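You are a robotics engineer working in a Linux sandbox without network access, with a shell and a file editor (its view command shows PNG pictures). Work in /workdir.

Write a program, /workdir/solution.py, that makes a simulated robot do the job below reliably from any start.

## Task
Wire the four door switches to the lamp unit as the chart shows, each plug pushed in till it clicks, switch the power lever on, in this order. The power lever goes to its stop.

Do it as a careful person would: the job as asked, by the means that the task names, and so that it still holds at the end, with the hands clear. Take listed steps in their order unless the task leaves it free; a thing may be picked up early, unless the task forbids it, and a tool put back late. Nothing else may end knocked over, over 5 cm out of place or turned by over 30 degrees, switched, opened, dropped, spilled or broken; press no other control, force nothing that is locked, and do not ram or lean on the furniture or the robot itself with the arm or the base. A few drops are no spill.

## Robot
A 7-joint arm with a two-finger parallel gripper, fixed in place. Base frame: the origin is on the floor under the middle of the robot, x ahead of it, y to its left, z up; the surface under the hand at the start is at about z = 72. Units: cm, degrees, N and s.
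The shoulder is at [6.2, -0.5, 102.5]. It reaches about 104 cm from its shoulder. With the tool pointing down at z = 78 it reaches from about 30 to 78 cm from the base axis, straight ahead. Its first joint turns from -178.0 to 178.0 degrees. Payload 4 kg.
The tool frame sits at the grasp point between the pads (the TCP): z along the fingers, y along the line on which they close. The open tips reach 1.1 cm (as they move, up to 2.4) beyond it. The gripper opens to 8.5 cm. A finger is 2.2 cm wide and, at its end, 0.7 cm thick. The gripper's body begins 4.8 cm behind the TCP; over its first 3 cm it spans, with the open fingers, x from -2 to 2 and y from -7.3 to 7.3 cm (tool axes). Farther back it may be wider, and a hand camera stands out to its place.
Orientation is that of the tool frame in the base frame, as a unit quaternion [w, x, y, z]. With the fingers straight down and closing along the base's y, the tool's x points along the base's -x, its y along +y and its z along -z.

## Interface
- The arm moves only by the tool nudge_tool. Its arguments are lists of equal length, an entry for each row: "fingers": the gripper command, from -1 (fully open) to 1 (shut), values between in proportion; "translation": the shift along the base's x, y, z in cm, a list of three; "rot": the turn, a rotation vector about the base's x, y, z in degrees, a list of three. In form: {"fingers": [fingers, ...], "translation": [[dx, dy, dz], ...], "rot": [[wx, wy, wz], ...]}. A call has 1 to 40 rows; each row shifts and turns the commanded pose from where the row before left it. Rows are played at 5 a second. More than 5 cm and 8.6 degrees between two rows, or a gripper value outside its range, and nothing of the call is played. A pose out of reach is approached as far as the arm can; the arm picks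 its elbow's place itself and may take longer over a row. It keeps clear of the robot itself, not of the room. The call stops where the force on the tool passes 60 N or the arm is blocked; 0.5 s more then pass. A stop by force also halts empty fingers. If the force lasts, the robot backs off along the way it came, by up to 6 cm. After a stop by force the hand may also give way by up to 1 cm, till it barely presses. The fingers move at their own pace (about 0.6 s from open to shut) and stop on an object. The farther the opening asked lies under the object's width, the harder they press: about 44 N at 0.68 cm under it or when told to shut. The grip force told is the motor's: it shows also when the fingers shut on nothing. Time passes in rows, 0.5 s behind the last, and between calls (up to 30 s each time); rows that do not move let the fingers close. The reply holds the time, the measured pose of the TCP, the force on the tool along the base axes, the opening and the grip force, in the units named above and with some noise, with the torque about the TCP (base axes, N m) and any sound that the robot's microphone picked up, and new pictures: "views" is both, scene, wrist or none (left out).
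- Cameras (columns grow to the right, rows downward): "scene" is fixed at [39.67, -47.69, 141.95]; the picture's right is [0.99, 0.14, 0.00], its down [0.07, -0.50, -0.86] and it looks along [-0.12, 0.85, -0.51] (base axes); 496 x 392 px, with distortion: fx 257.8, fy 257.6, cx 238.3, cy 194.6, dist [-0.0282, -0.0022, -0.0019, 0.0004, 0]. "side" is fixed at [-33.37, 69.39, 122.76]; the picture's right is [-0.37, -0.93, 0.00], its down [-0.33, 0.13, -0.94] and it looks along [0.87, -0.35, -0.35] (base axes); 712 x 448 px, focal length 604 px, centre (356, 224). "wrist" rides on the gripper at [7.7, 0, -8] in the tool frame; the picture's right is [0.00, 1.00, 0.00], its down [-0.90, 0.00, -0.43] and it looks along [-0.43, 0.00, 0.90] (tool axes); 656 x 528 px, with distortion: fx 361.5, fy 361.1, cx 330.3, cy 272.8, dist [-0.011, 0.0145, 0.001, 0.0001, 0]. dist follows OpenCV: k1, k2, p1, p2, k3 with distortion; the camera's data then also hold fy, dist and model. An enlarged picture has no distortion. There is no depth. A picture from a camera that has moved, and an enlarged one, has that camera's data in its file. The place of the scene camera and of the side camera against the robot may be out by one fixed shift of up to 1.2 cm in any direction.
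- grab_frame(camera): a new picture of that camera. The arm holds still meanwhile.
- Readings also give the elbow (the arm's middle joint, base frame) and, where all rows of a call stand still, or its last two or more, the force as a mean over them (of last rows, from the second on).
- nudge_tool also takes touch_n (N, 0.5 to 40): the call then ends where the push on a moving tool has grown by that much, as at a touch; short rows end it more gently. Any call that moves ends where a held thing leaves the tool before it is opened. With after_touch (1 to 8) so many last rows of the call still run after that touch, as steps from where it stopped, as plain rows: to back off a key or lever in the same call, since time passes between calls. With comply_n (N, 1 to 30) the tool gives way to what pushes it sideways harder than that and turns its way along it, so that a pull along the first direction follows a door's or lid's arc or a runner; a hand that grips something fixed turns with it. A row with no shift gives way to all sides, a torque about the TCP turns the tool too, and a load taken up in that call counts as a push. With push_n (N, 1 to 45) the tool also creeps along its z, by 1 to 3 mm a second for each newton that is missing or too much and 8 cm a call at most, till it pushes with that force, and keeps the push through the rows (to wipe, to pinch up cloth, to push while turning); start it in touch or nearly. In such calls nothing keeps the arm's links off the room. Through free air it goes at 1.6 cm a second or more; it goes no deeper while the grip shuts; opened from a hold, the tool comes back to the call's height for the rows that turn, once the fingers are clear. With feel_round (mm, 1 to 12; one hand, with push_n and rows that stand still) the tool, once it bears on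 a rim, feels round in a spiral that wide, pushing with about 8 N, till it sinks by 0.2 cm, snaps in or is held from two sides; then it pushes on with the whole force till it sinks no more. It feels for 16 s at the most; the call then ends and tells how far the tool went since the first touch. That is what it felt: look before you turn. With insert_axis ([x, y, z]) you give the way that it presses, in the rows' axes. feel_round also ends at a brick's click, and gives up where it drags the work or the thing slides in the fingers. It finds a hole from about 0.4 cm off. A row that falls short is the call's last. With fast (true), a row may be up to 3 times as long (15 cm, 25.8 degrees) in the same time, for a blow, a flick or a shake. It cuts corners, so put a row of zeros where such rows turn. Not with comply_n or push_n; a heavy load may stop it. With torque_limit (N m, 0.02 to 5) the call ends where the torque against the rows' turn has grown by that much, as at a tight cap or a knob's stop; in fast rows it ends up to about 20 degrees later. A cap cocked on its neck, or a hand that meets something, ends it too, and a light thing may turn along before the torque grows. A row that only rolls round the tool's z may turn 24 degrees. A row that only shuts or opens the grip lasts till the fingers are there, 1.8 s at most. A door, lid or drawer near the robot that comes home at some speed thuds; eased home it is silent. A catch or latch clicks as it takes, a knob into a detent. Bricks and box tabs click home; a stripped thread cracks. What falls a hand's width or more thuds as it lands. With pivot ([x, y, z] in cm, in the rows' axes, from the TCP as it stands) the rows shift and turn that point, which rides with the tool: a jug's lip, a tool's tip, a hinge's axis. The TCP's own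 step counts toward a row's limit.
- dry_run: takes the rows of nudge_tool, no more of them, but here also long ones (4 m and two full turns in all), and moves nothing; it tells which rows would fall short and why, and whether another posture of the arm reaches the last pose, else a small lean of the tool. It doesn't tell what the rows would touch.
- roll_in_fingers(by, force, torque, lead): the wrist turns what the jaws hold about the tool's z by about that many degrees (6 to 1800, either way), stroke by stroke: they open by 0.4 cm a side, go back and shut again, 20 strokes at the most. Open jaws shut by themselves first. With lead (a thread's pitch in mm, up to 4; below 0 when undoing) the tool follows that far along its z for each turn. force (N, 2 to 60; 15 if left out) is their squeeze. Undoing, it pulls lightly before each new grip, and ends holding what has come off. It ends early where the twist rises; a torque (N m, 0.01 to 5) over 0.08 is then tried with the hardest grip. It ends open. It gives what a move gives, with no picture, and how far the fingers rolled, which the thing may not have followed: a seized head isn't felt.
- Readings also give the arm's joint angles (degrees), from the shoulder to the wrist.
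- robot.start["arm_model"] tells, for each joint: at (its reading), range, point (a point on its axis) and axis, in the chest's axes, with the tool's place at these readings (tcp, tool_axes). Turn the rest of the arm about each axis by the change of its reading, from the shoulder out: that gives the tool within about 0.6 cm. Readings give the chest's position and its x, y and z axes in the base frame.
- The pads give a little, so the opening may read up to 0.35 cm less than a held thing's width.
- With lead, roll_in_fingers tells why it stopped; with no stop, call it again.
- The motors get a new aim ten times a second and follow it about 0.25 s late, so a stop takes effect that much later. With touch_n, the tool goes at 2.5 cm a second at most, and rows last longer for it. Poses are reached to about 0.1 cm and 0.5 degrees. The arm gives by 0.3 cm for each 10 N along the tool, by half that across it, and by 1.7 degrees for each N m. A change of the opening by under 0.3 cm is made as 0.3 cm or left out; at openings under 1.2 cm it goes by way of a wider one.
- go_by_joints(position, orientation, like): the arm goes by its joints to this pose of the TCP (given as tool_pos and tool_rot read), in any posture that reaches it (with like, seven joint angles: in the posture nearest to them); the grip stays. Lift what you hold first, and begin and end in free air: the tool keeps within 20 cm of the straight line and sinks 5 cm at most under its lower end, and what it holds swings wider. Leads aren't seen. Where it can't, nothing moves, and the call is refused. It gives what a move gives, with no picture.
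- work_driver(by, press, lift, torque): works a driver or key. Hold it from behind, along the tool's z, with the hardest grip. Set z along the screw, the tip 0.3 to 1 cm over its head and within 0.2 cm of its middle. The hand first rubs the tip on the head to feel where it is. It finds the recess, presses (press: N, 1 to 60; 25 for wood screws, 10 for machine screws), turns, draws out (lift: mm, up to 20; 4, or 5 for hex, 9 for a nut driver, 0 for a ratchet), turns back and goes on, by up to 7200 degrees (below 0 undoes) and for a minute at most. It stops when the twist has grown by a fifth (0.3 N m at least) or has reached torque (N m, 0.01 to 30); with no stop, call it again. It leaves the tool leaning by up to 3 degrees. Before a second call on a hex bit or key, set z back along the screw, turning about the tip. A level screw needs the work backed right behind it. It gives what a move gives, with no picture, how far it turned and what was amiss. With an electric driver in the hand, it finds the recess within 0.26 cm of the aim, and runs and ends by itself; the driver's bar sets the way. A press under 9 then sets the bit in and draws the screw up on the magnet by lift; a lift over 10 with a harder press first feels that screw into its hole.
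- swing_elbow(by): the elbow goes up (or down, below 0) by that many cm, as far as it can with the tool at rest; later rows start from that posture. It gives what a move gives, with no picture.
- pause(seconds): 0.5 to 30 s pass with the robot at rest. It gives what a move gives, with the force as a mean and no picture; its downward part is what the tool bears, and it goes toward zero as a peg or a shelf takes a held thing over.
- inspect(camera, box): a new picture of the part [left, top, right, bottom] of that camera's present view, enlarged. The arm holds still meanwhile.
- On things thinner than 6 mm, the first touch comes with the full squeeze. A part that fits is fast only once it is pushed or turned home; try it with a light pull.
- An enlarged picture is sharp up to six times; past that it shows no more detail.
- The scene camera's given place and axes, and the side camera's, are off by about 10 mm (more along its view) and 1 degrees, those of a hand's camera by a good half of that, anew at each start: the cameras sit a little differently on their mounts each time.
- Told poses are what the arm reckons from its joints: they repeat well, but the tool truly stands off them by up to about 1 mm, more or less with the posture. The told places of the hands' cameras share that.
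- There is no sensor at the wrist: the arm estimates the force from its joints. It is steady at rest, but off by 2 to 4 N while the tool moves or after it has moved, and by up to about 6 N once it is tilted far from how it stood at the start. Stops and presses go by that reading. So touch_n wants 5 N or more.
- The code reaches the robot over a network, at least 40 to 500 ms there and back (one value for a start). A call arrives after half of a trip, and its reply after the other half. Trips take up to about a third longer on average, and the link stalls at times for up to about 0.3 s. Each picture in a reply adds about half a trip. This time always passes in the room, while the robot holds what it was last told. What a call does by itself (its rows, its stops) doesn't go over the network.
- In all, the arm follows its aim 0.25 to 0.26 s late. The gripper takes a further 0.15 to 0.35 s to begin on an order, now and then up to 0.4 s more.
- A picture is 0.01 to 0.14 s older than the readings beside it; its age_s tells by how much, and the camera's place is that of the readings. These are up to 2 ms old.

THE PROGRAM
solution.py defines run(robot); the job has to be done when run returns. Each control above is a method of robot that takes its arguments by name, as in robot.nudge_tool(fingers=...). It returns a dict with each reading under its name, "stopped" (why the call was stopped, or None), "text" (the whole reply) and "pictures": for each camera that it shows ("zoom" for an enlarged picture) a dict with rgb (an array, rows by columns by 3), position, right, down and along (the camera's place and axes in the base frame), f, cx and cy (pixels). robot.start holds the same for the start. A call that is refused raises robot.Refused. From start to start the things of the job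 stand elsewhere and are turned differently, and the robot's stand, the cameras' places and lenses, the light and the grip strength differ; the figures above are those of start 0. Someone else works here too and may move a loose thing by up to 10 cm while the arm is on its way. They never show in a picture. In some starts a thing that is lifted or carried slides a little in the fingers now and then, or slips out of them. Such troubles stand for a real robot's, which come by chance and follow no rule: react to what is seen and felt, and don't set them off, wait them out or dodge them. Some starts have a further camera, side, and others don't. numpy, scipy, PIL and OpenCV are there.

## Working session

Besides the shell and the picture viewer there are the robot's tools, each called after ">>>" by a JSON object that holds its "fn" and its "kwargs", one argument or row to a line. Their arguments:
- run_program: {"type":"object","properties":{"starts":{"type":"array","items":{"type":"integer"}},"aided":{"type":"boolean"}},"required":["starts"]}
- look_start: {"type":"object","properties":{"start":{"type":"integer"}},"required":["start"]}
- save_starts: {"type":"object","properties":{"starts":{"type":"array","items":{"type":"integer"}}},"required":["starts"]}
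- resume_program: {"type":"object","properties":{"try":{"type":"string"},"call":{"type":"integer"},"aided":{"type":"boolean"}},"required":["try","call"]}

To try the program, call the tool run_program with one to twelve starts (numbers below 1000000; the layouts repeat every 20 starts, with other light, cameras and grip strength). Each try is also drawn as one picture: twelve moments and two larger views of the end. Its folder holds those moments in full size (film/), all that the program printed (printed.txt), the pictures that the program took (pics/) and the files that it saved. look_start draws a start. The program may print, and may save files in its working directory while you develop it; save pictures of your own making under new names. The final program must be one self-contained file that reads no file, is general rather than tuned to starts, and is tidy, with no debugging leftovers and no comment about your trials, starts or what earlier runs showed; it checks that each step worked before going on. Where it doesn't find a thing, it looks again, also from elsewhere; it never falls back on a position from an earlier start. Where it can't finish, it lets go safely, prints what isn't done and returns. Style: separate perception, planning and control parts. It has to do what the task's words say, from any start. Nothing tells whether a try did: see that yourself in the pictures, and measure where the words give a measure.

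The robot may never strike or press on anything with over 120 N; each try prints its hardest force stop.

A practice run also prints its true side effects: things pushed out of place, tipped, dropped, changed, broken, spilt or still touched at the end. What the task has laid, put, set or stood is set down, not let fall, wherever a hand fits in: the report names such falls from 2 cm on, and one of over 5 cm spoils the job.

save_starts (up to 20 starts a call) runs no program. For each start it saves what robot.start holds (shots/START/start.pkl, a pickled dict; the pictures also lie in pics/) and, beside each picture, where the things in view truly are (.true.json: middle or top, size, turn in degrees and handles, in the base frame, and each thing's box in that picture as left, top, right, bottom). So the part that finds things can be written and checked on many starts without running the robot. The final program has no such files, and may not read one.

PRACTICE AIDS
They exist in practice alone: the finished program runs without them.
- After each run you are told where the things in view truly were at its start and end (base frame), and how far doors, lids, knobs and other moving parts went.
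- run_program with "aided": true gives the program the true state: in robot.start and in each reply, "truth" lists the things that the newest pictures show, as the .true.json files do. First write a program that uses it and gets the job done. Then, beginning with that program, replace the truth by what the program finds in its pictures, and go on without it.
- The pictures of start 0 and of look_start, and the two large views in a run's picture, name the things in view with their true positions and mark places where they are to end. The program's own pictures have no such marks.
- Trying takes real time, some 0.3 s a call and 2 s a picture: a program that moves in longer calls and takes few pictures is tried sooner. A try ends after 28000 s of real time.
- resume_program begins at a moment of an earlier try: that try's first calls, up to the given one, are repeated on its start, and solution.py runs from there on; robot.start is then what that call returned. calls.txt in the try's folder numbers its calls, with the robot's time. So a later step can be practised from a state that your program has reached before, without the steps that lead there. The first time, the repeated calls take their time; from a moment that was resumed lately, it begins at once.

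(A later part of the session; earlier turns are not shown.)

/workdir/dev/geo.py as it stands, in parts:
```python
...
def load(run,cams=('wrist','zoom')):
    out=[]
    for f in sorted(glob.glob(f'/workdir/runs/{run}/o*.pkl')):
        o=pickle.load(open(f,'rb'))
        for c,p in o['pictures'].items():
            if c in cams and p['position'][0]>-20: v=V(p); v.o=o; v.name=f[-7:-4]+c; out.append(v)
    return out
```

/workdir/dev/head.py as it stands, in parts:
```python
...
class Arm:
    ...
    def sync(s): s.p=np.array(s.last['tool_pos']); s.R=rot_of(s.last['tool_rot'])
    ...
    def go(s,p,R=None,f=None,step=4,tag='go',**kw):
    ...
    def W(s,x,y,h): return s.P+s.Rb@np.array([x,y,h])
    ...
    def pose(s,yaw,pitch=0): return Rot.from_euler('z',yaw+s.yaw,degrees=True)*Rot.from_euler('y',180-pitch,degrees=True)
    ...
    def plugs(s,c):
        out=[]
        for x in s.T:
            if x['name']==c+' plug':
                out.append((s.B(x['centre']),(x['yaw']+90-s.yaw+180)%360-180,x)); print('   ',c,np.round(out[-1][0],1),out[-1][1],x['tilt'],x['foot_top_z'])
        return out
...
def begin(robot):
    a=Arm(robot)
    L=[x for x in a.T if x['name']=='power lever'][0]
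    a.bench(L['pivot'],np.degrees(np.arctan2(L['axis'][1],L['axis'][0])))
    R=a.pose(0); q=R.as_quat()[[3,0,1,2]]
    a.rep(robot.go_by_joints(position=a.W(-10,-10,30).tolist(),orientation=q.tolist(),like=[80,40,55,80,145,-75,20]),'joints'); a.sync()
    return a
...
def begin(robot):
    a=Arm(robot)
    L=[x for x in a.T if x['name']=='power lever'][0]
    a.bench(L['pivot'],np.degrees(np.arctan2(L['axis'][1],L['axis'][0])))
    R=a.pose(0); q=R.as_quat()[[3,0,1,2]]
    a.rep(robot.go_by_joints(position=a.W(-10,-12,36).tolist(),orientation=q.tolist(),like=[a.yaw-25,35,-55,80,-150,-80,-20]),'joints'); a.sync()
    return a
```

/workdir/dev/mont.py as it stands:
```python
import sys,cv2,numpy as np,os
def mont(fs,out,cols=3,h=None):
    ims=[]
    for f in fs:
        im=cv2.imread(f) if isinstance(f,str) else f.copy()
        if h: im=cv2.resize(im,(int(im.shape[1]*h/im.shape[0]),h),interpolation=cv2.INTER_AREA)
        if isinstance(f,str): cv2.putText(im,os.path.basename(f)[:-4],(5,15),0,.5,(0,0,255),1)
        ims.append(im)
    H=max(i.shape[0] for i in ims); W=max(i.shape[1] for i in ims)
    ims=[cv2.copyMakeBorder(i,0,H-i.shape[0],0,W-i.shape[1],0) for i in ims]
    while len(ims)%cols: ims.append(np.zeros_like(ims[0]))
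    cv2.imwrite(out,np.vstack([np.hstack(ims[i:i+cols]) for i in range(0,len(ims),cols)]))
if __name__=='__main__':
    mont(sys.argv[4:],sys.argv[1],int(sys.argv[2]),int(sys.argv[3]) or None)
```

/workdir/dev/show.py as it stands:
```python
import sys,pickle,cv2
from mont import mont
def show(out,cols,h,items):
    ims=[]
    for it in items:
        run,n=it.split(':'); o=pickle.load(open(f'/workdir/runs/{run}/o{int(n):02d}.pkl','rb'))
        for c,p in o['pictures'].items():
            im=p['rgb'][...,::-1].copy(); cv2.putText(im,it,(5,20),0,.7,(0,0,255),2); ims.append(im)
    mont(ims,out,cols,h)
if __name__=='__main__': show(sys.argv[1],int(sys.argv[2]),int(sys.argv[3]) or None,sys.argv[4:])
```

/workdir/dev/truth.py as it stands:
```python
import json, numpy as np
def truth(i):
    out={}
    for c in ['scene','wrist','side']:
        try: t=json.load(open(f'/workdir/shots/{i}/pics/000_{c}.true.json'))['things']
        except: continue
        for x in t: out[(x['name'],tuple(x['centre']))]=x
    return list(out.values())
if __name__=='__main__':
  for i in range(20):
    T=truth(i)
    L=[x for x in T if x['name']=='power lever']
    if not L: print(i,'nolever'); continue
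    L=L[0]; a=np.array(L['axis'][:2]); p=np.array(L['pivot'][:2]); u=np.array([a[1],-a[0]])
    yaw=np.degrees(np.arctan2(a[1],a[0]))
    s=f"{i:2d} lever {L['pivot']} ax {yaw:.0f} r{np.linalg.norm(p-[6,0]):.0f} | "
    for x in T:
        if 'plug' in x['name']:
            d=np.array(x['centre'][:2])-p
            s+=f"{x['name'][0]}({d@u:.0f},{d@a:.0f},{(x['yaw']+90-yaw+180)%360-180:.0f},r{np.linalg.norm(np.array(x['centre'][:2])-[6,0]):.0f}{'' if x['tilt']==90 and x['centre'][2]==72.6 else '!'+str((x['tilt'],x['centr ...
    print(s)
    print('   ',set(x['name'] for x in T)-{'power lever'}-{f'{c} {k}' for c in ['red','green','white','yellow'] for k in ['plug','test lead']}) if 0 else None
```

View /workdir/dev/a.png

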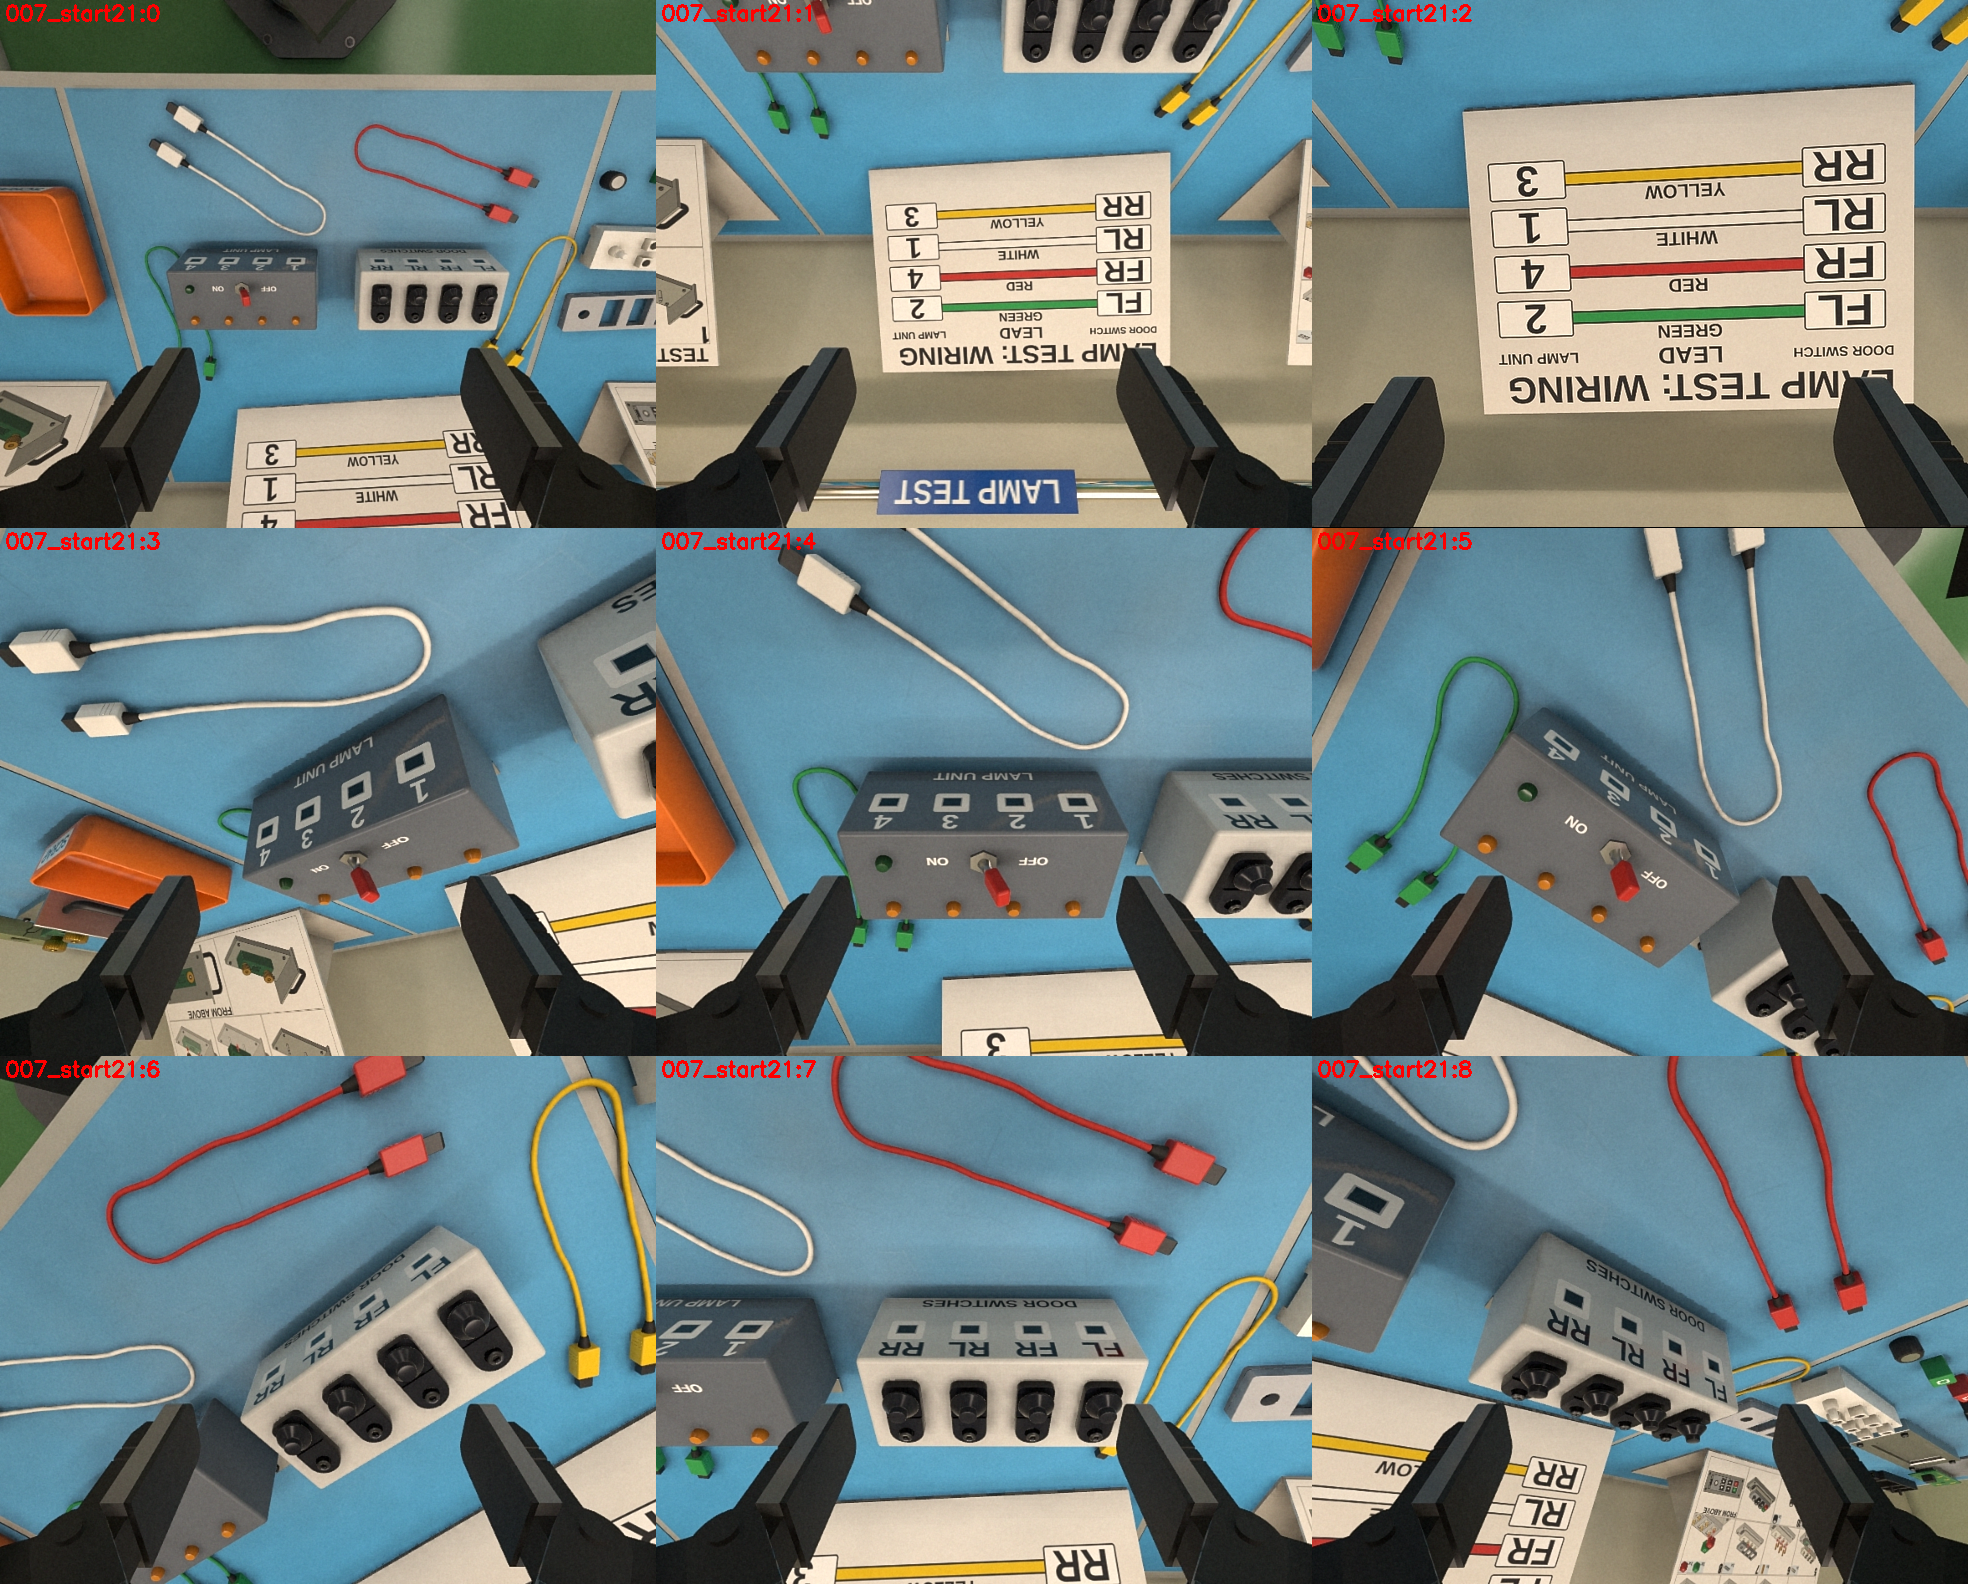

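View /workdir/dev/b.png

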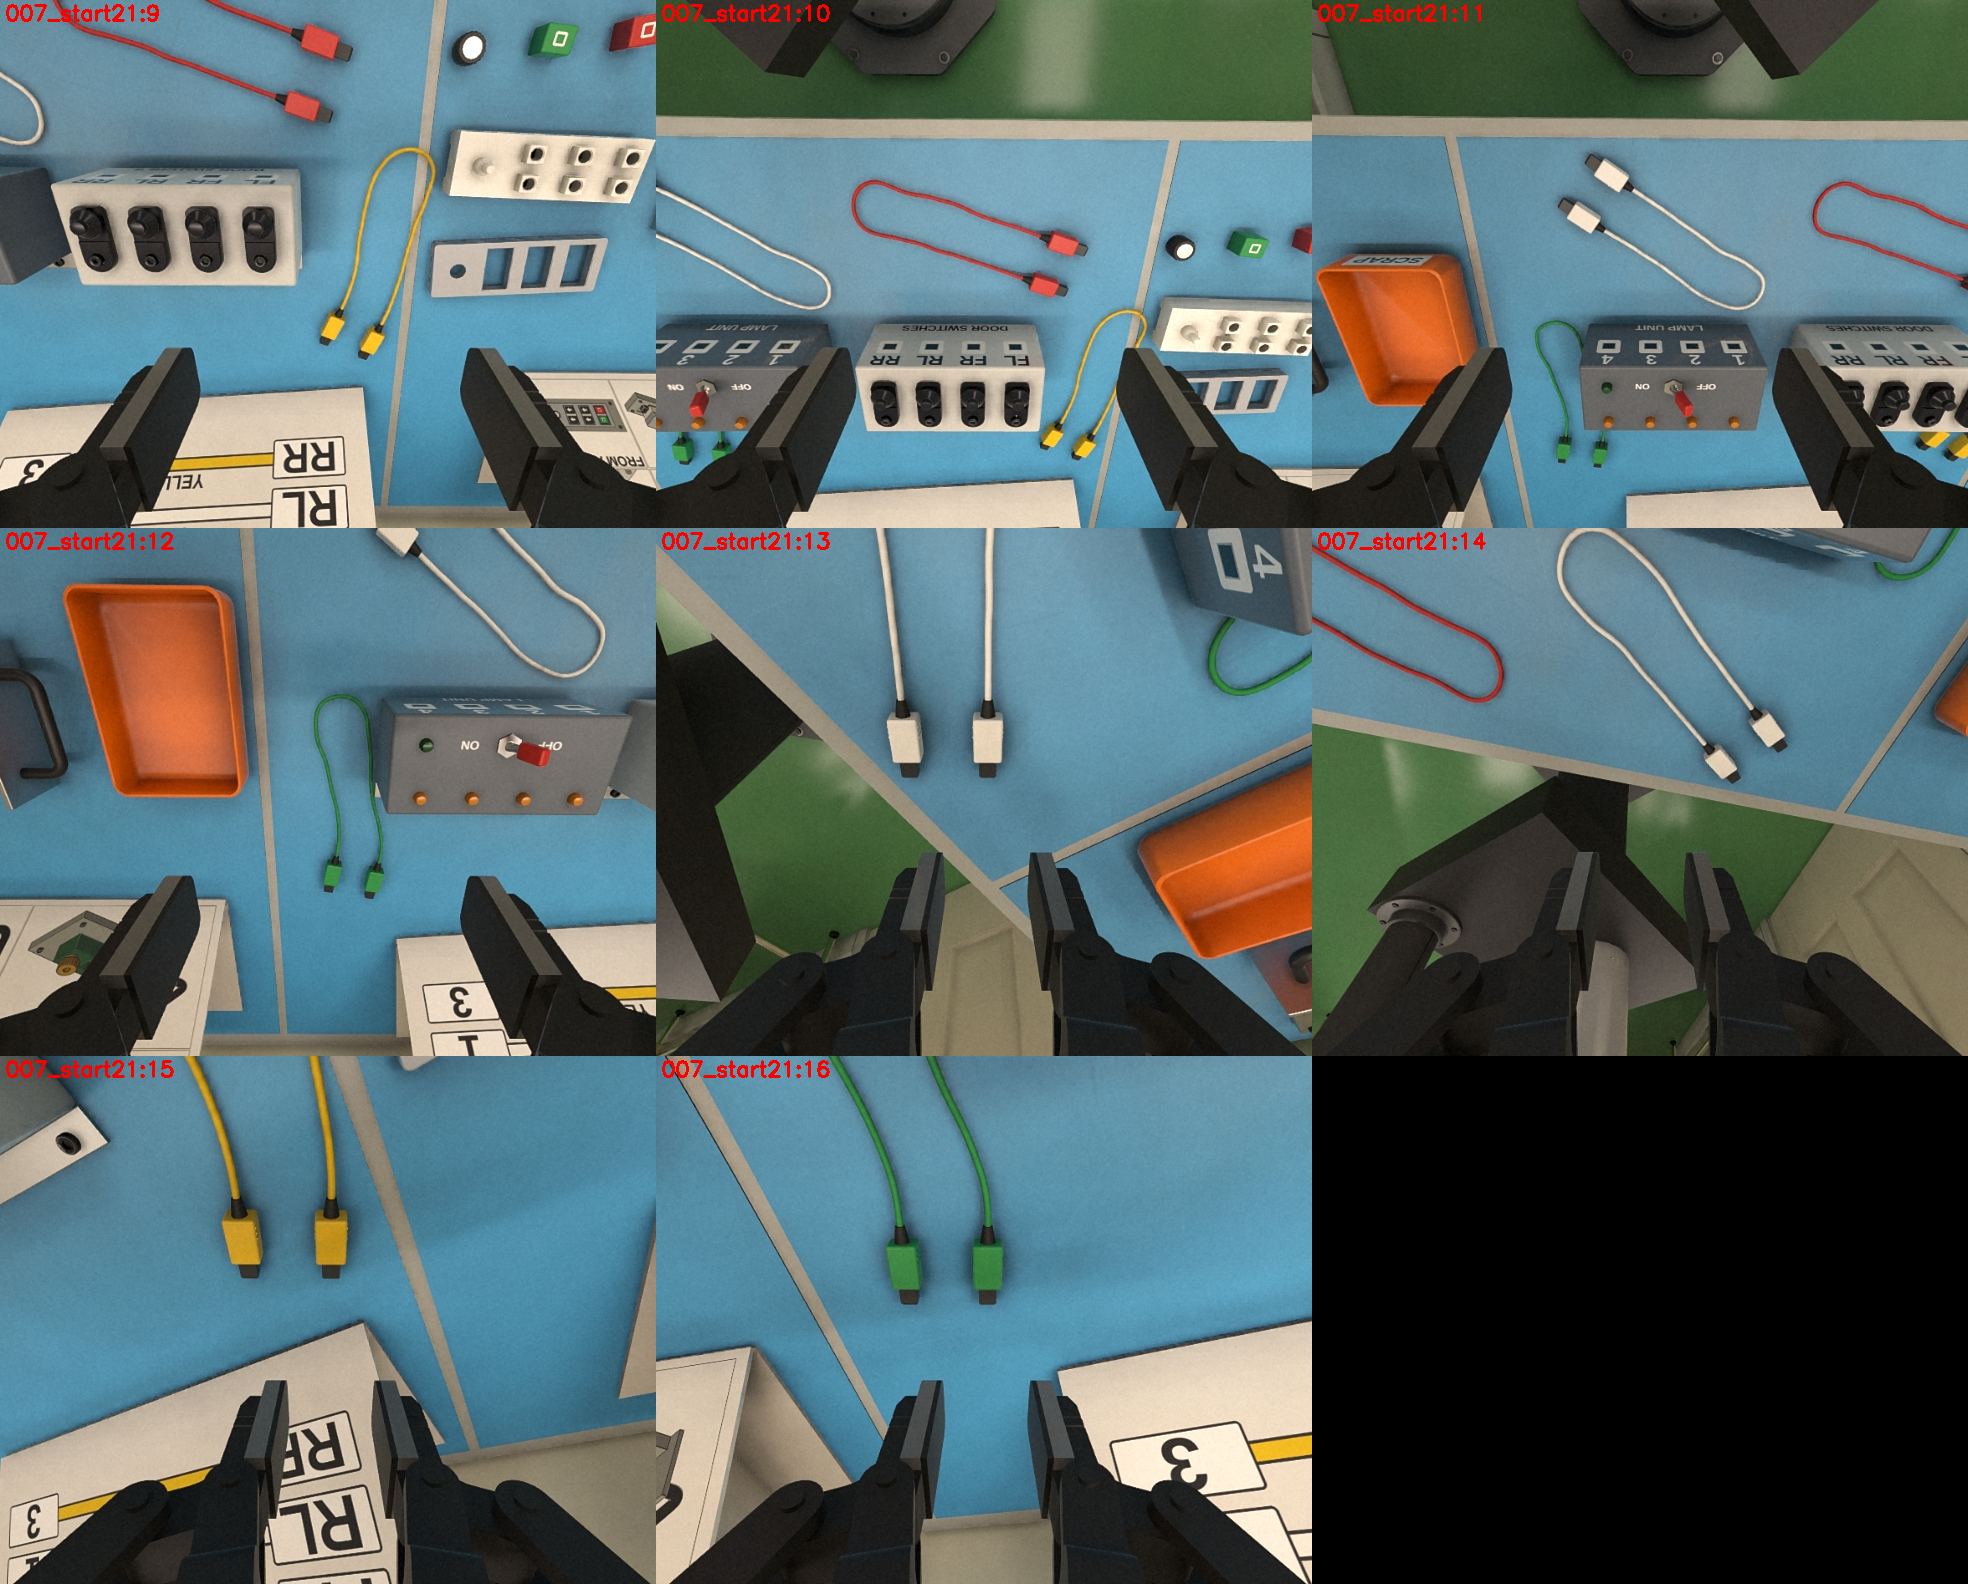

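```bash
cd /workdir/dev; python3 show.py a.png 3 0 007_start{22,23,24,25,26,27,28,29,33,39}:0; python3 truth.py
```

```text
 0 lever [51.1, 36.9, 79.4] ax 45 r58 | g(2,16,36,r75) g(6,19,36,r78) r(-24,-7,97,r54) r(-24,-5,97,r56) w(-1,-7,-76,r52) w(1,-11,-69,r47) y(-28,16,16,r78) y(-24,18,16,r78) 
 1 lever [40.5, 33.4, 79.4] ax 45 r48 | g(8,18,-11,r66) g(13,17,-11,r66) r(-33,-11,72,r49) r(-32,-7,72,r51) w(9,-14,-125,r35) w(6,-18,-125,r31) y(-38,16,-24,r74) y(-33,14,-24,r70) 
 2 lever [58.1, 36.9, 79.4] ax 45 r64 | g(19,13,-13,r81) g(23,12,-13,r82) r(-19,-11,112,r53) r(-21,-7,112,r57) w(11,-9,-82,r58) w(12,-14,-82,r54) y(-40,2,9,r71) y(-35,3,9,r70) 
 3 lever [51.1, 29.8, 79.4] ax 45 r54 | g(4,11,5,r66) g(9,12,5,r68) r(-38,-15,71,r46) r(-36,-11,71,r49) w(0,-8,-114,r47) w(-2,-12,-114,r42) y(-32,15,-6,r72) y(-27,15,-6,r70) 
 4 lever [44.0, 44.0, 79.4] ax 45 r58 | g(11,3,-17,r61) g(15,1,-17,r60) r(-26,-8,112,r58) r(-28,-4,112,r63) w(6,-12,-98,r46) w(5,-17,-98,r41) y(-39,9,5,r80) y(-35,9,5,r78) 
 5 lever [54.6, 40.4, 79.4] ax 45 r63 | g(13,9,22,r75) r(-32,-10,58,r59) r(-30,-6,58,r61) w(10,-13,-96,r53) w(10,-17,-96,r48) y(-35,20,14,r88) y(-31,21,14,r88) 
 6 lever [44.0, 36.9, 79.4] ax 45 r53 | g(17,13,32,r68) g(21,15,32,r72) r(-38,-13,56,r55) r(-35,-9,56,r56) w(5,-15,-112,r39) w(3,-19,-112,r34) y(-36,15,-26,r77) y(-31,13,-26,r73) 
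 7 lever [58.1, 44.0, 79.4] ax 45 r68 | g(12,11,-12,r80) g(16,10,-12,r81) r(-27,-18,125,r54) r(-30,-14,125,r59) w(-2,-4,-55,r64) w(1,-8,-55,r60) y(-36,14,-29,r87) y(-32,12,-29,r84) 
 8 lever [62.2, 0.0, 79.4] ax 0 r56 | g(13,5,0,r63) g(18,5,0,r64) r(-24,-17,124,r46) r(-26,-13,124,r51) w(3,-11,-122,r46) w(0,-15,-122,r42) y(-39,8,-1,r75) y(-35,8,-2,r72) 
 9 lever [62.2, 0.0, 79.4] ax 0 r56 | g(12,9,-24,r67) g(16,7,-24,r66) r(-26,-15,88,r49) r(-26,-10,88,r53) w(-1,-3,-85,r53) w(-0,-8,-85,r48) y(-39,3,28,r71) y(-35,5,28,r71) 
10 lever [44.0, 36.9, 79.4] ax 45 r53 | g(12,9,14,r64) g(17,11,14,r66) r(-25,-18,84,r42) r(-24,-13,84,r46) w(10,-9,-50,r46) w(13,-12,-50,r43) y(-42,15,34,r79) y(-39,17,34,r80) 
11 lever [44.0, 36.9, 79.4] ax 45 r53 | g(13,4,8,r58) g(18,5,8,r60) r(-30,-9,98,r53) r(-30,-4,98,r57) w(4,-13,-79,r40) w(5,-18,-79,r36) y(-37,-0,13,r64) 
12 lever [51.1, 36.9, 79.4] ax 45 r58 | g(12,9,19,r69) g(16,10,19,r72) r(-29,-13,103,r51) r(-30,-8,103,r55) w(11,-9,-96,r52) w(11,-13,-96,r48) y(-36,14,-28,r78) y(-32,12,-29,r74) 
13 lever [67.2, 0.0, 79.4] ax 0 r61 | g(12,14,-16,r76) g(16,13,-16,r76) r(-31,-13,95,r57) r(-31,-9,95,r61) w(7,-10,-103,r51) w(6,-15,-103,r47) y(-40,20,-13,r91) y(-36,19,-13,r88) 
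14 lever [54.6, 40.4, 79.4] ax 45 r63 | g(13,5,-5,r70) g(18,4,-5,r71) r(-36,-18,73,r54) r(-34,-14,73,r57) w(15,-9,-98,r58) w(15,-14,-98,r53) y(-32,13,-16,r80) y(-27,12,-16,r78) 
15 lever [54.6, 40.4, 79.4] ax 45 r63 | g(3,13,2,r76) g(7,13,2,r77) r(-28,-18,81,r50) r(-28,-13,82,r54) w(-0,-5,-53,r58) w(3,-9,-53,r55) y(-36,19,-6,r87) y(-32,19,-6,r85) 
16 lever [47.5, 33.4, 79.4] ax 45 r53 | g(11,3,2,r59) g(16,4,2,r61) r(-27,-11,108,r47) r(-28,-7,108,r52) w(2,-12,-70,r42) w(4,-16,-70,r38) y(-41,22,-31,r82) y(-37,19,-31,r79) 
17 lever [54.6, 40.4, 79.4] ax 45 r63 | g(4,16,19,r79) g(9,17,19,r82) r(-31,-16,122,r53) r(-33,-12,122,r57) w(9,-8,-88,r57) w(9,-13,-88,r52) y(-33,12,36,r79) y(-29,15,36,r81) 
18 lever [47.5, 40.4, 79.4] ax 45 r58 | g(17,13,-23,r73) g(21,11,-23,r72) r(-25,-18,120,r47) r(-27,-14,120,r51) w(-3,-8,-59,r50) w(-0,-12,-59,r46) y(-26,14,1,r76) y(-21,14,1,r75) 
19 lever [40.5, 40.4, 79.4] ax 45 r53 | g(12,8,-14,r62) g(16,7,-14,r61) r(-21,-16,106,r45) r(-23,-12,105,r49) w(11,-10,-112,r43!(91, 72.7)) w(9,-14,-113,r39) y(-40,10,3,r77) y(-36,10,3,r74) 
```

View /workdir/dev/a.png

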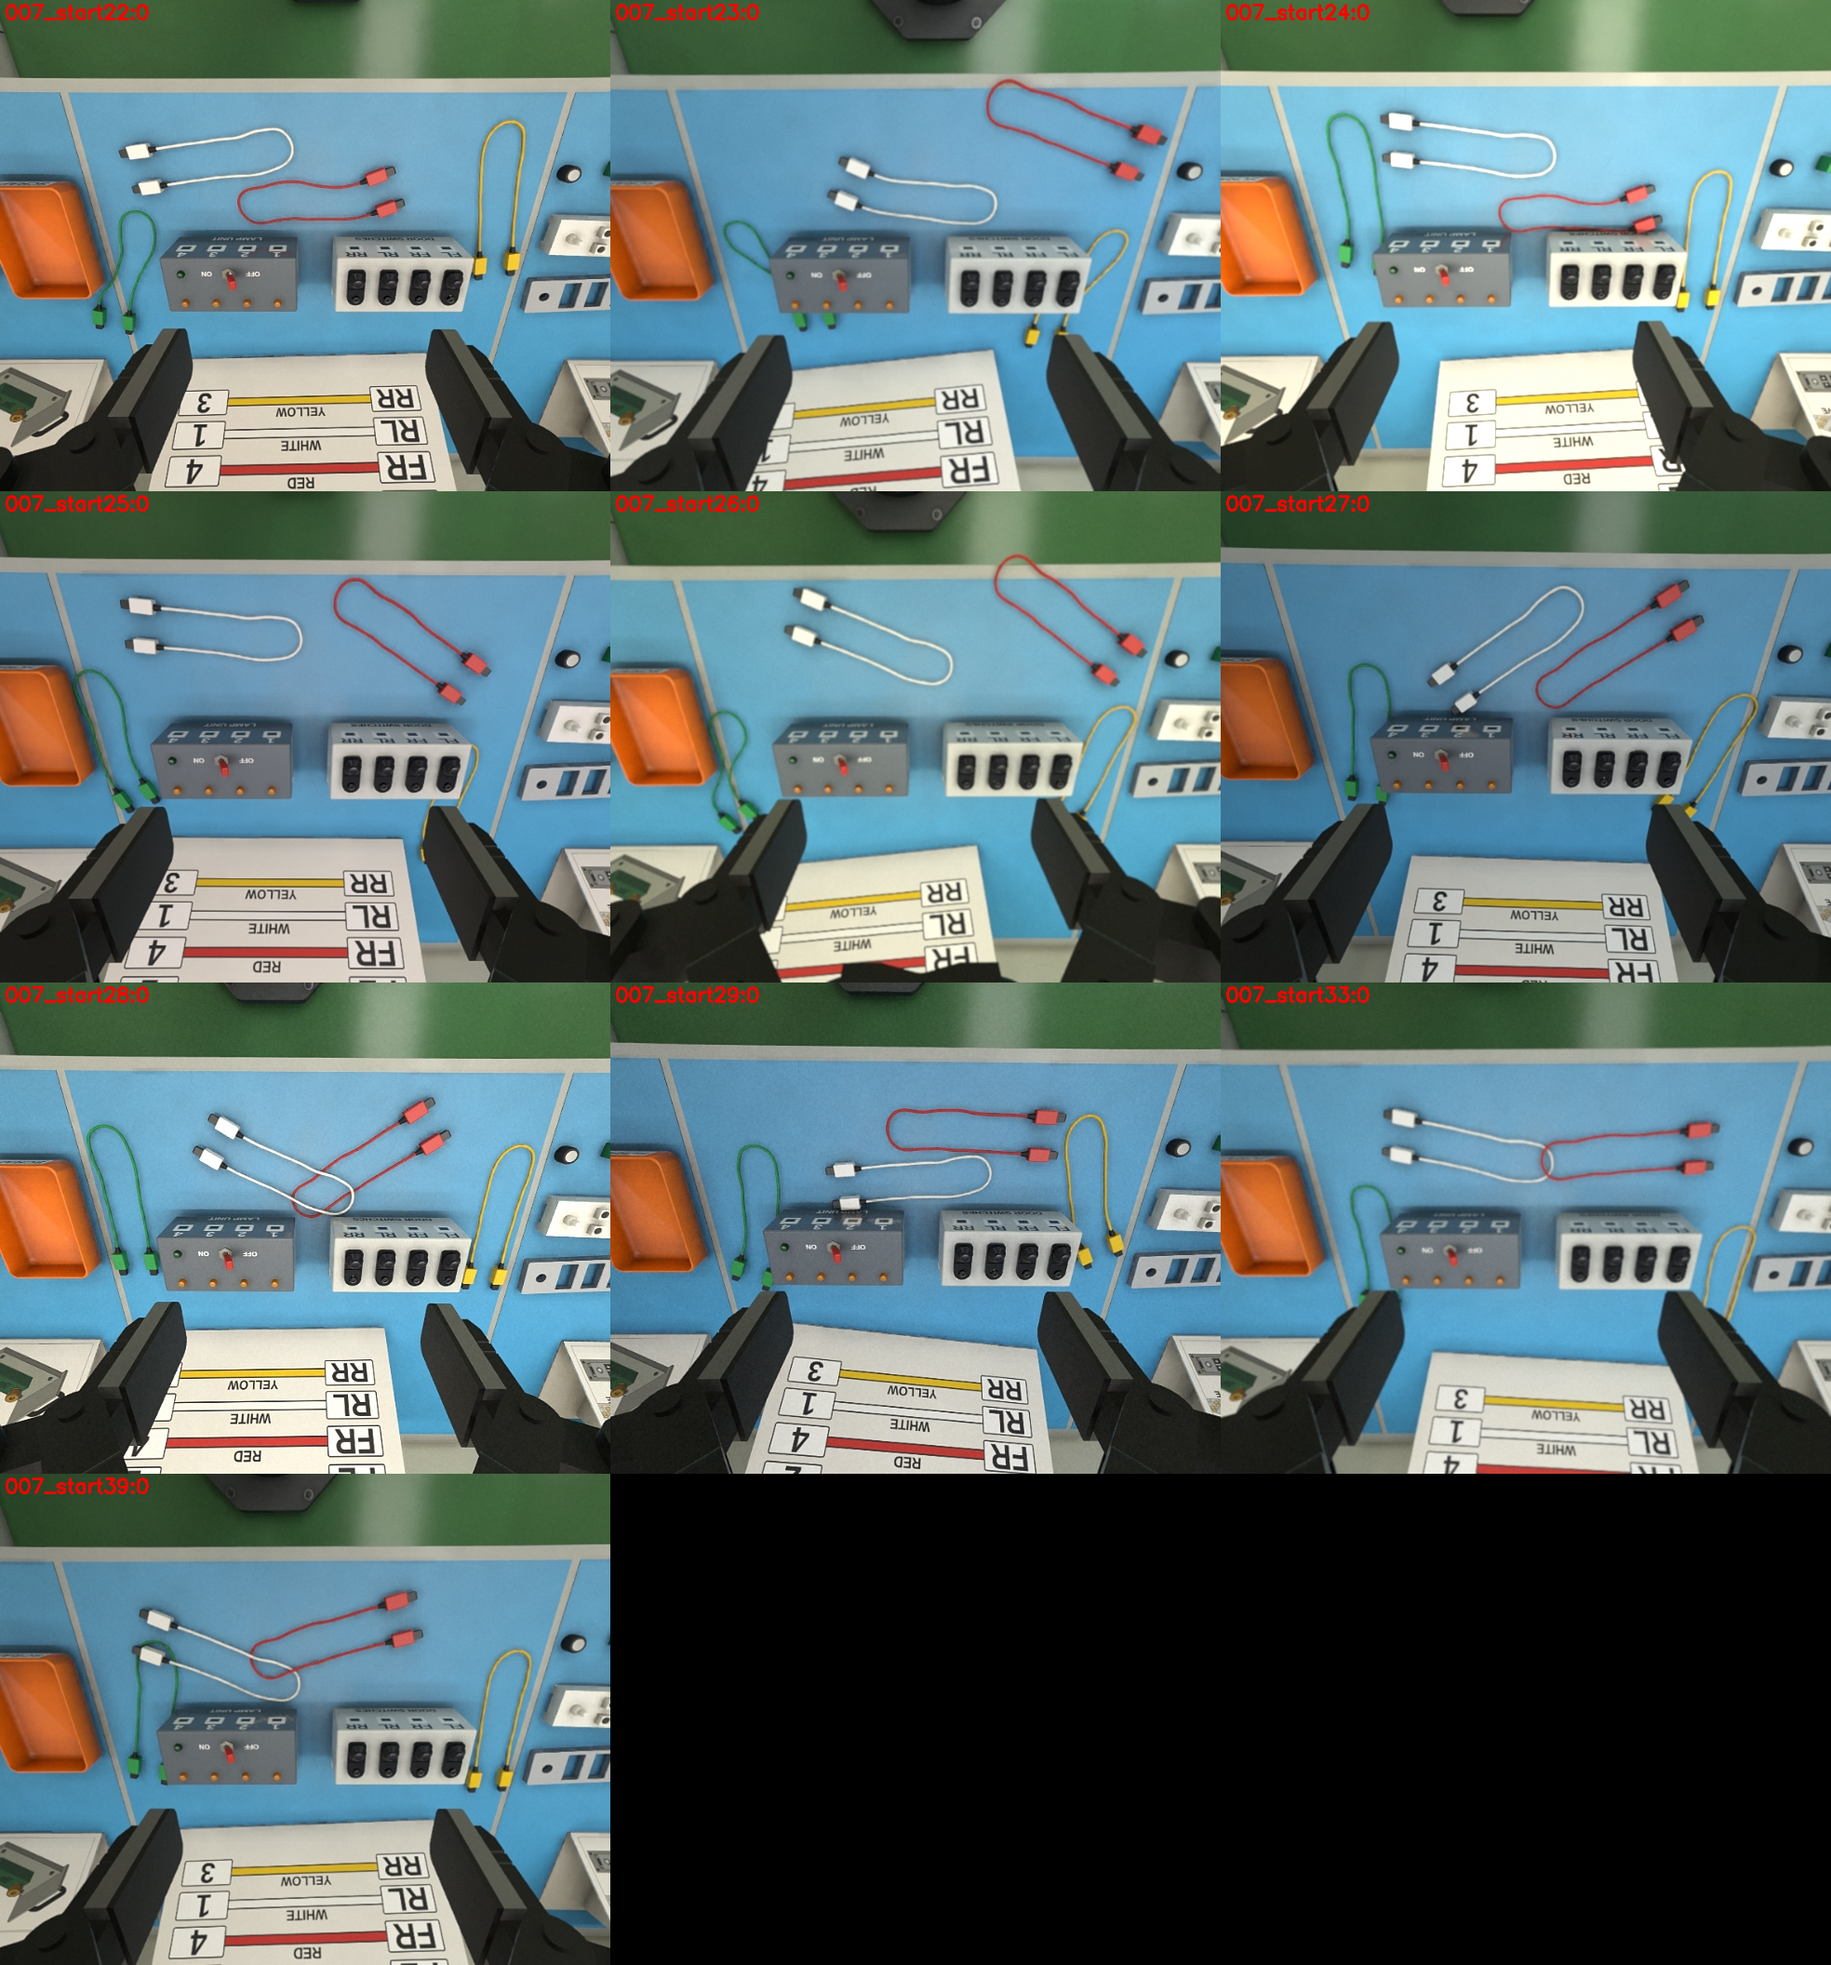

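```bash
cd /workdir; cp dev/head.py solution.py; cat >> solution.py <<'E'
def slide(a,c,d,yaw,pitch,N,dy=0,turn=0):
    R=a.pose(yaw,pitch); tip=a.W(c[0],c[1]+dy,1.3); p=tip-R.apply([0,0,2.44])
    a.go(p+Z*10,R,f=1,tag='over'); a.go(p+Z*.6,tag='near',views='wrist')
    a.go(p-Z*.3,step=.15,touch_n=5,tag='touch'); a.sync()
    a.go(a.p+a.Rb@[d[0],d[1],0],a.pose(yaw+turn,pitch),step=.5,push_n=N,tag='slide',views='wrist'); a.sync()
    a.go(a.p+Z*14,views='wrist',tag='up'); a.plugs('white')
def run(robot):
    a=begin(robot)
    a.T=robot.start['truth']; ps=sorted(a.plugs('white'),key=lambda p:p[0][1])
    body=lambda p:p[0]-0.6*np.array([-np.sin(np.radians(p[1])),np.cos(np.radians(p[1])),0])
    slide(a,body(ps[0]),(0,-5),0,0,6)
    slide(a,body(ps[1]),(0,-5),0,8,6,dy=-.7)
E
```

```text
(no output)
```

>>> {"fn": "run_program", "kwargs": {
  "starts": [29],
  "aided": true
}}

```text
start 29: the program ran to its end; ended at 33 s after 11 calls; force stops 0; side effects: none; picture: runs/008_start29/film.png
truly, at the start (base frame, cm): green test lead middle [59.3, -11.4, 72.2]; green plug middle [71.4, -12.3, 72.6], turned -114.0 degrees; green plug middle [69.6, -16.5, 72.6], turned -114.0 degrees; red test lead middle [49.3, 14.7, 72.2]; red plug middle [47.5, 26.5, 72.6], turned -2.0 degrees; red plug middle [52.1, 26.4, 72.6], turned -2.0 degrees; white test lead middle [55.6, 12.0, 72.2]; white plug middle [58.8, 0.6, 72.6], turned -175.0 degrees; white plug middle [54.3, 0.2, 72.6], turned -175.0 degrees; yellow test lead middle [55.3, 33.1, 72.2]; yellow plug middle [65.1, 39.3, 72.6], turned -62.0 degrees; yellow plug middle [67.3, 35.3, 72.6], turned -62.0 degrees; power lever middle [62.2, 0.7, 81.1], turned to -22.0 degrees (shut -22.0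, open 22.0)
truly, at the end (base frame, cm): green test lead middle [59.3, -11.4, 72.2]; green plug middle [71.4, -12.3, 72.6], turned -114.0 degrees; green plug middle [69.6, -16.5, 72.6], turned -114.0 degrees; red test lead middle [49.3, 14.7, 72.2]; red plug middle [47.5, 26.5, 72.6], turned -2.0 degrees; red plug middle [52.1, 26.4, 72.6], turned -2.0 degrees; white test lead middle [55.1, 12.0, 72.2]; white plug middle [58.8, 0.5, 72.6], turned -176.0 degrees; white plug middle [51.0, 0.3, 72.6], turned 171.0 degrees; yellow test lead middle [55.3, 33.1, 72.2]; yellow plug middle [65.1, 39.3, 72.6], turned -62.0 degrees; yellow plug middle [67.3, 35.3, 72.6], turned -62.0 degrees; power lever middle [62.2, 0.7, 81.1], turned to -22.0 degrees (shut -22.0, open 22.0); scrap tray middle [60.0, -26.0, 74.0], turned -90.0 degrees; wiring chart middle [92.2, 9.0, 85.3], turned -98.0 degrees; round mirror knob middle [51.0, 43.5, 72.8], turned -90.0 degrees
truly, parts that move: power lever turns from -22 (shut) to 22 (open) degrees: -22 at the start, -22 to -22 on the way, -22 at the end
0 joints t 13.2 pos [-10.03 -12.01  35.98] F [ 0.2  0.8 -2.3] M [0.07, 0.24, 0.11] w 8.53 0.0 q [ -19   28  -53   75 -158  -88  -32] [] 
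    white [-0.6 -3.4  0.6] -85.0 90 [72.0, 73.3]
    white [-0.2 -7.9  0.6] -85.0 90 [72.0, 73.3]
0 over t 15.8 pos [-0.79 -7.97 13.71] F [-0.5 -0.3 -0.3] M [0.0, 0.05, 0.07] w 0.0 22.4 q [ -26   44  -45   94 -144  -57  -31] [] 
0 near t 17.1 pos [-0.79 -7.99  4.29] F [ 0.3  1.  -0.1] M [0.14, 0.31, 0.04] w 0.0 21.7 q [ -22   52  -38   98 -137  -46  -37] [] 
1 touch t 19.3 pos [-0.8  -7.96  3.66] F [0.  1.2 1.1] M [0.03, 0.39, 0.15] w 0.0 21.5 q [ -22   52  -38   98 -137  -45  -37] ["stopped in row 6: the force on the tool changed by as much as was asked; the commanded pose now lies on the row's line, as far along as the tool got"] stopped in row 6: the force on the tool changed by as much as was asked; the commanded pose now lies on the row's line, as far along as the tool got
1 slide t 22.2 pos [ -0.74 -12.93   2.6 ] F [ 0.7 -0.4 -0.9] M [0.26, 0.07, 0.17] w 0.0 21.8 q [ -22   49  -36  108 -134  -38  -42] [] 
2 up t 23.8 pos [ -0.79 -13.01  16.54] F [-0.4  0.5 -2.2] M [-0.09, 0.28, 0.13] w 0.0 22.4 q [ -30   36  -48  102 -148  -56  -31] [] 
    white [-0.6 -3.4  0.6] -85.0 90 [72.0, 73.3]
    white [-0.2 -7.8  0.6] -84.0 90 [72.0, 73.3]
3 over t 25.3 pos [-1.25 -4.5  13.7 ] F [ 0.  -0.8 -1.7] M [0.03, 0.03, 0.07] w 0.0 22.1 q [ -25   42  -43   96 -140  -49  -34] [] 
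3 near t 26.6 pos [-1.21 -4.51  4.26] F [ 0.4 -1.3  0. ] M [0.07, -0.01, 0.11] w 0.0 22.2 q [ -20   50  -35  100 -132  -36  -41] [] 
4 touch t 28.6 pos [-1.24 -4.52  3.63] F [ 0.9 -0.4  3.8] M [0.18, 0.19, 0.2] w 0.0 21.5 q [ -20   51  -34  100 -131  -36  -42] [] 
4 slide t 31.2 pos [-1.2  -8.87  2.51] F [0.7 4.8 4.8] M [0.12, 0.13, 0.05] w 0.0 22.5 q [ -18   48  -29  110 -127  -27  -49] [] 
5 up t 33.1 pos [-1.26 -9.37 15.96] F [ 0.2 -0.6 -0.9] M [-0.03, 0.03, 0.0] w 0.0 22.3 q [ -28   36  -46  104 -143  -47  -35] [] 
    white [-0.5 -3.4  0.6] -86.0 90 [72.0, 73.3]
    white [ -0.3 -11.2   0.6] -99.0 90 [72.0, 73.3]
```

```bash
cd /workdir/dev; cat > t1.py <<'E'
import pickle,numpy as np,cv2
from truth import truth
from mont import mont
from scipy.spatial.transform import Rotation as Rot
np.set_printoptions(suppress=True,precision=2,linewidth=200)
ims=[]
for i in range(20):
    s=pickle.load(open(f'../shots/{i}/start.pkl','rb')); L=[x for x in truth(i) if x['name']=='power lever'][0]
    a=np.array(L['axis'][:2]); p=np.array(L['pivot'][:2]); u=np.array([a[1],-a[0]]); d=np.array(s['tool_pos'][:2])-p
    w=s['pictures']['wrist']; q=s['tool_rot']; R=Rot.from_quat(q[1:]+q[:1])
    print(i,np.array([d@u,d@a]),np.array(s['tool_pos']),np.round(s['joint angles']),R.inv().apply(np.array(w['position'])-s['tool_pos']),R.inv().apply(w['along']),round(w['f']),w['rgb'].shape[:2],np.array(s['chest position']))
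    ims.append(w['rgb'][...,::-1])
mont(ims,'a.png',5,260)
E
python3 t1.py
```

```text
0 [  1.71 -17.87] [ 39.72  23.11 110.29] [ 16.  15. -24.  80.   6.  86. 140.] [ 7.75  0.01 -8.06] [-0.43 -0.    0.9 ] 362 (528, 656) [ -0.02  -0.01 102.47]
1 [-16.82  -5.47] [ 24.8   41.39 105.89] [ 67.  20.   3.  79.  -1.  81. 116.] [ 7.71 -0.03 -8.05] [-0.43 -0.    0.9 ] 362 (528, 656) [  0.01  -0.02 102.5 ]
2 [-37.71 -37.2 ] [  5.35  37.26 111.64] [90.  8. -1. 85.  0. 87. 89.] [ 7.62  0.03 -8.08] [-0.43 -0.    0.9 ] 362 (528, 656) [  0.    -0.01 102.47]
3 [ -3.98 -12.65] [ 39.39  23.69 109.88] [ 17.  15. -24.  81.   6.  86. 139.] [ 7.64 -0.02 -8.07] [-0.43 -0.    0.9 ] 362 (528, 656) [ -0.02  -0.01 102.48]
4 [ 22.27 -26.17] [ 41.25   9.89 111.39] [-39.  23. -80.  85.  22.  91. 140.] [ 7.75 -0.05 -8.07] [-0.43 -0.    0.9 ] 362 (528, 656) [  0.01   0.   102.48]
5 [ 12.42 -37.1 ] [ 37.22   5.52 113.62] [116. -27.  71.  91.  26.  98. 136.] [ 7.66  0.03 -8.05] [-0.43  0.    0.9 ] 362 (528, 656) [  0.01   0.01 102.47]
6 [-20.34 -22.91] [ 13.54  35.09 116.35] [ 77.   6.  -1.  78.   0.  96. 102.] [ 7.68 -0.03 -8.03] [-0.43  0.    0.9 ] 362 (528, 656) [  0.02  -0.01 102.47]
7 [ 17.41 -39.82] [ 42.32   3.7  110.75] [-50.  30. -91.  86.  30.  94. 141.] [ 7.69  0.08 -8.05] [-0.43 -0.    0.9 ] 362 (528, 656) [  0.     0.01 102.48]
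8 [  6.9  -16.75] [ 45.45  -6.9  113.49] [  43.   31.   94.   78.  -32.  102. -135.] [ 7.65 -0.02 -8.04] [-0.43  0.    0.9 ] 362 (528, 656) [ -0.    -0.03 102.48]
9 [ 23.2  -22.47] [ 39.73 -23.2  110.02] [ -18.   13.   22.   82.   -5.   86. -140.] [ 7.74  0.04 -8.07] [-0.43 -0.    0.9 ] 362 (528, 656) [ -0.01  -0.01 102.47]
10 [ -2.46 -11.33] [ 34.29  30.65 111.03] [ 48.  14.   1.  78.  -0.  88. 133.] [ 7.67  0.03 -8.06] [-0.43 -0.    0.9 ] 362 (528, 656) [ -0.01  -0.01 102.48]
11 [ 19.26 -17.72] [ 45.08  10.86 111.19] [-20.  19. -51.  79.  15.  89. 150.] [ 7.63  0.04 -8.01] [-0.43  0.    0.9 ] 362 (528, 656) [ -0.02   0.   102.47]
12 [  4.56 -18.73] [ 41.12  20.5  110.73] [ 17.  14. -18.  80.   4.  87. 146.] [ 7.67 -0.05 -8.09] [-0.43  0.    0.9 ] 362 (528, 656) [  0.01  -0.   102.48]
13 [-26.74 -40.72] [ 26.48  26.74 113.76] [ 50.   3.  -3.  86.   0.  90. 128.] [ 7.63 -0.05 -8.05] [-0.43  0.    0.9 ] 362 (528, 656) [ -0.    -0.01 102.49]
14 [-30.16 -27.45] [ 14.03  42.31 105.86] [ 79.  17.   0.  84.   0.  79. 101.] [ 7.69 -0.04 -8.06] [-0.43  0.    0.9 ] 362 (528, 656) [  0.01   0.02 102.48]
15 [ -9.84 -22.73] [ 31.66  31.32 109.77] [ 50.  13.  -0.  82.   0.  85. 129.] [ 7.72  0.   -8.03] [-0.43 -0.    0.9 ] 362 (528, 656) [  0.01   0.01 102.48]
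16 [-22.58 -13.38] [ 22.18  39.88 107.61] [ 67.  16.  -1.  81.   0.  82. 112.] [ 7.72  0.03 -8.04] [-0.43 -0.    0.9 ] 362 (528, 656) [  0.01   0.01 102.47]
17 [  4.65 -32.61] [ 34.91  14.16 115.36] [ 14.   1. -12.  85.   0.  93. 154.] [ 7.74  0.03 -8.05] [-0.43 -0.    0.9 ] 362 (528, 656) [ -0.     0.   102.51]
18 [-23.47 -29.41] [ 10.26  36.22 114.93] [84.  7.  1. 80. -0. 93. 97.] [ 7.66 -0.02 -8.05] [-0.43 -0.    0.9 ] 362 (528, 656) [  0.01  -0.02 102.5 ]
19 [-12.78 -21.87] [ 16.1   34.   114.88] [ 73.   6.   0.  82.   0.  93. 107.] [ 7.64  0.07 -8.08] [-0.43  0.    0.9 ] 362 (528, 656) [ -0.01   0.01 102.48]
```

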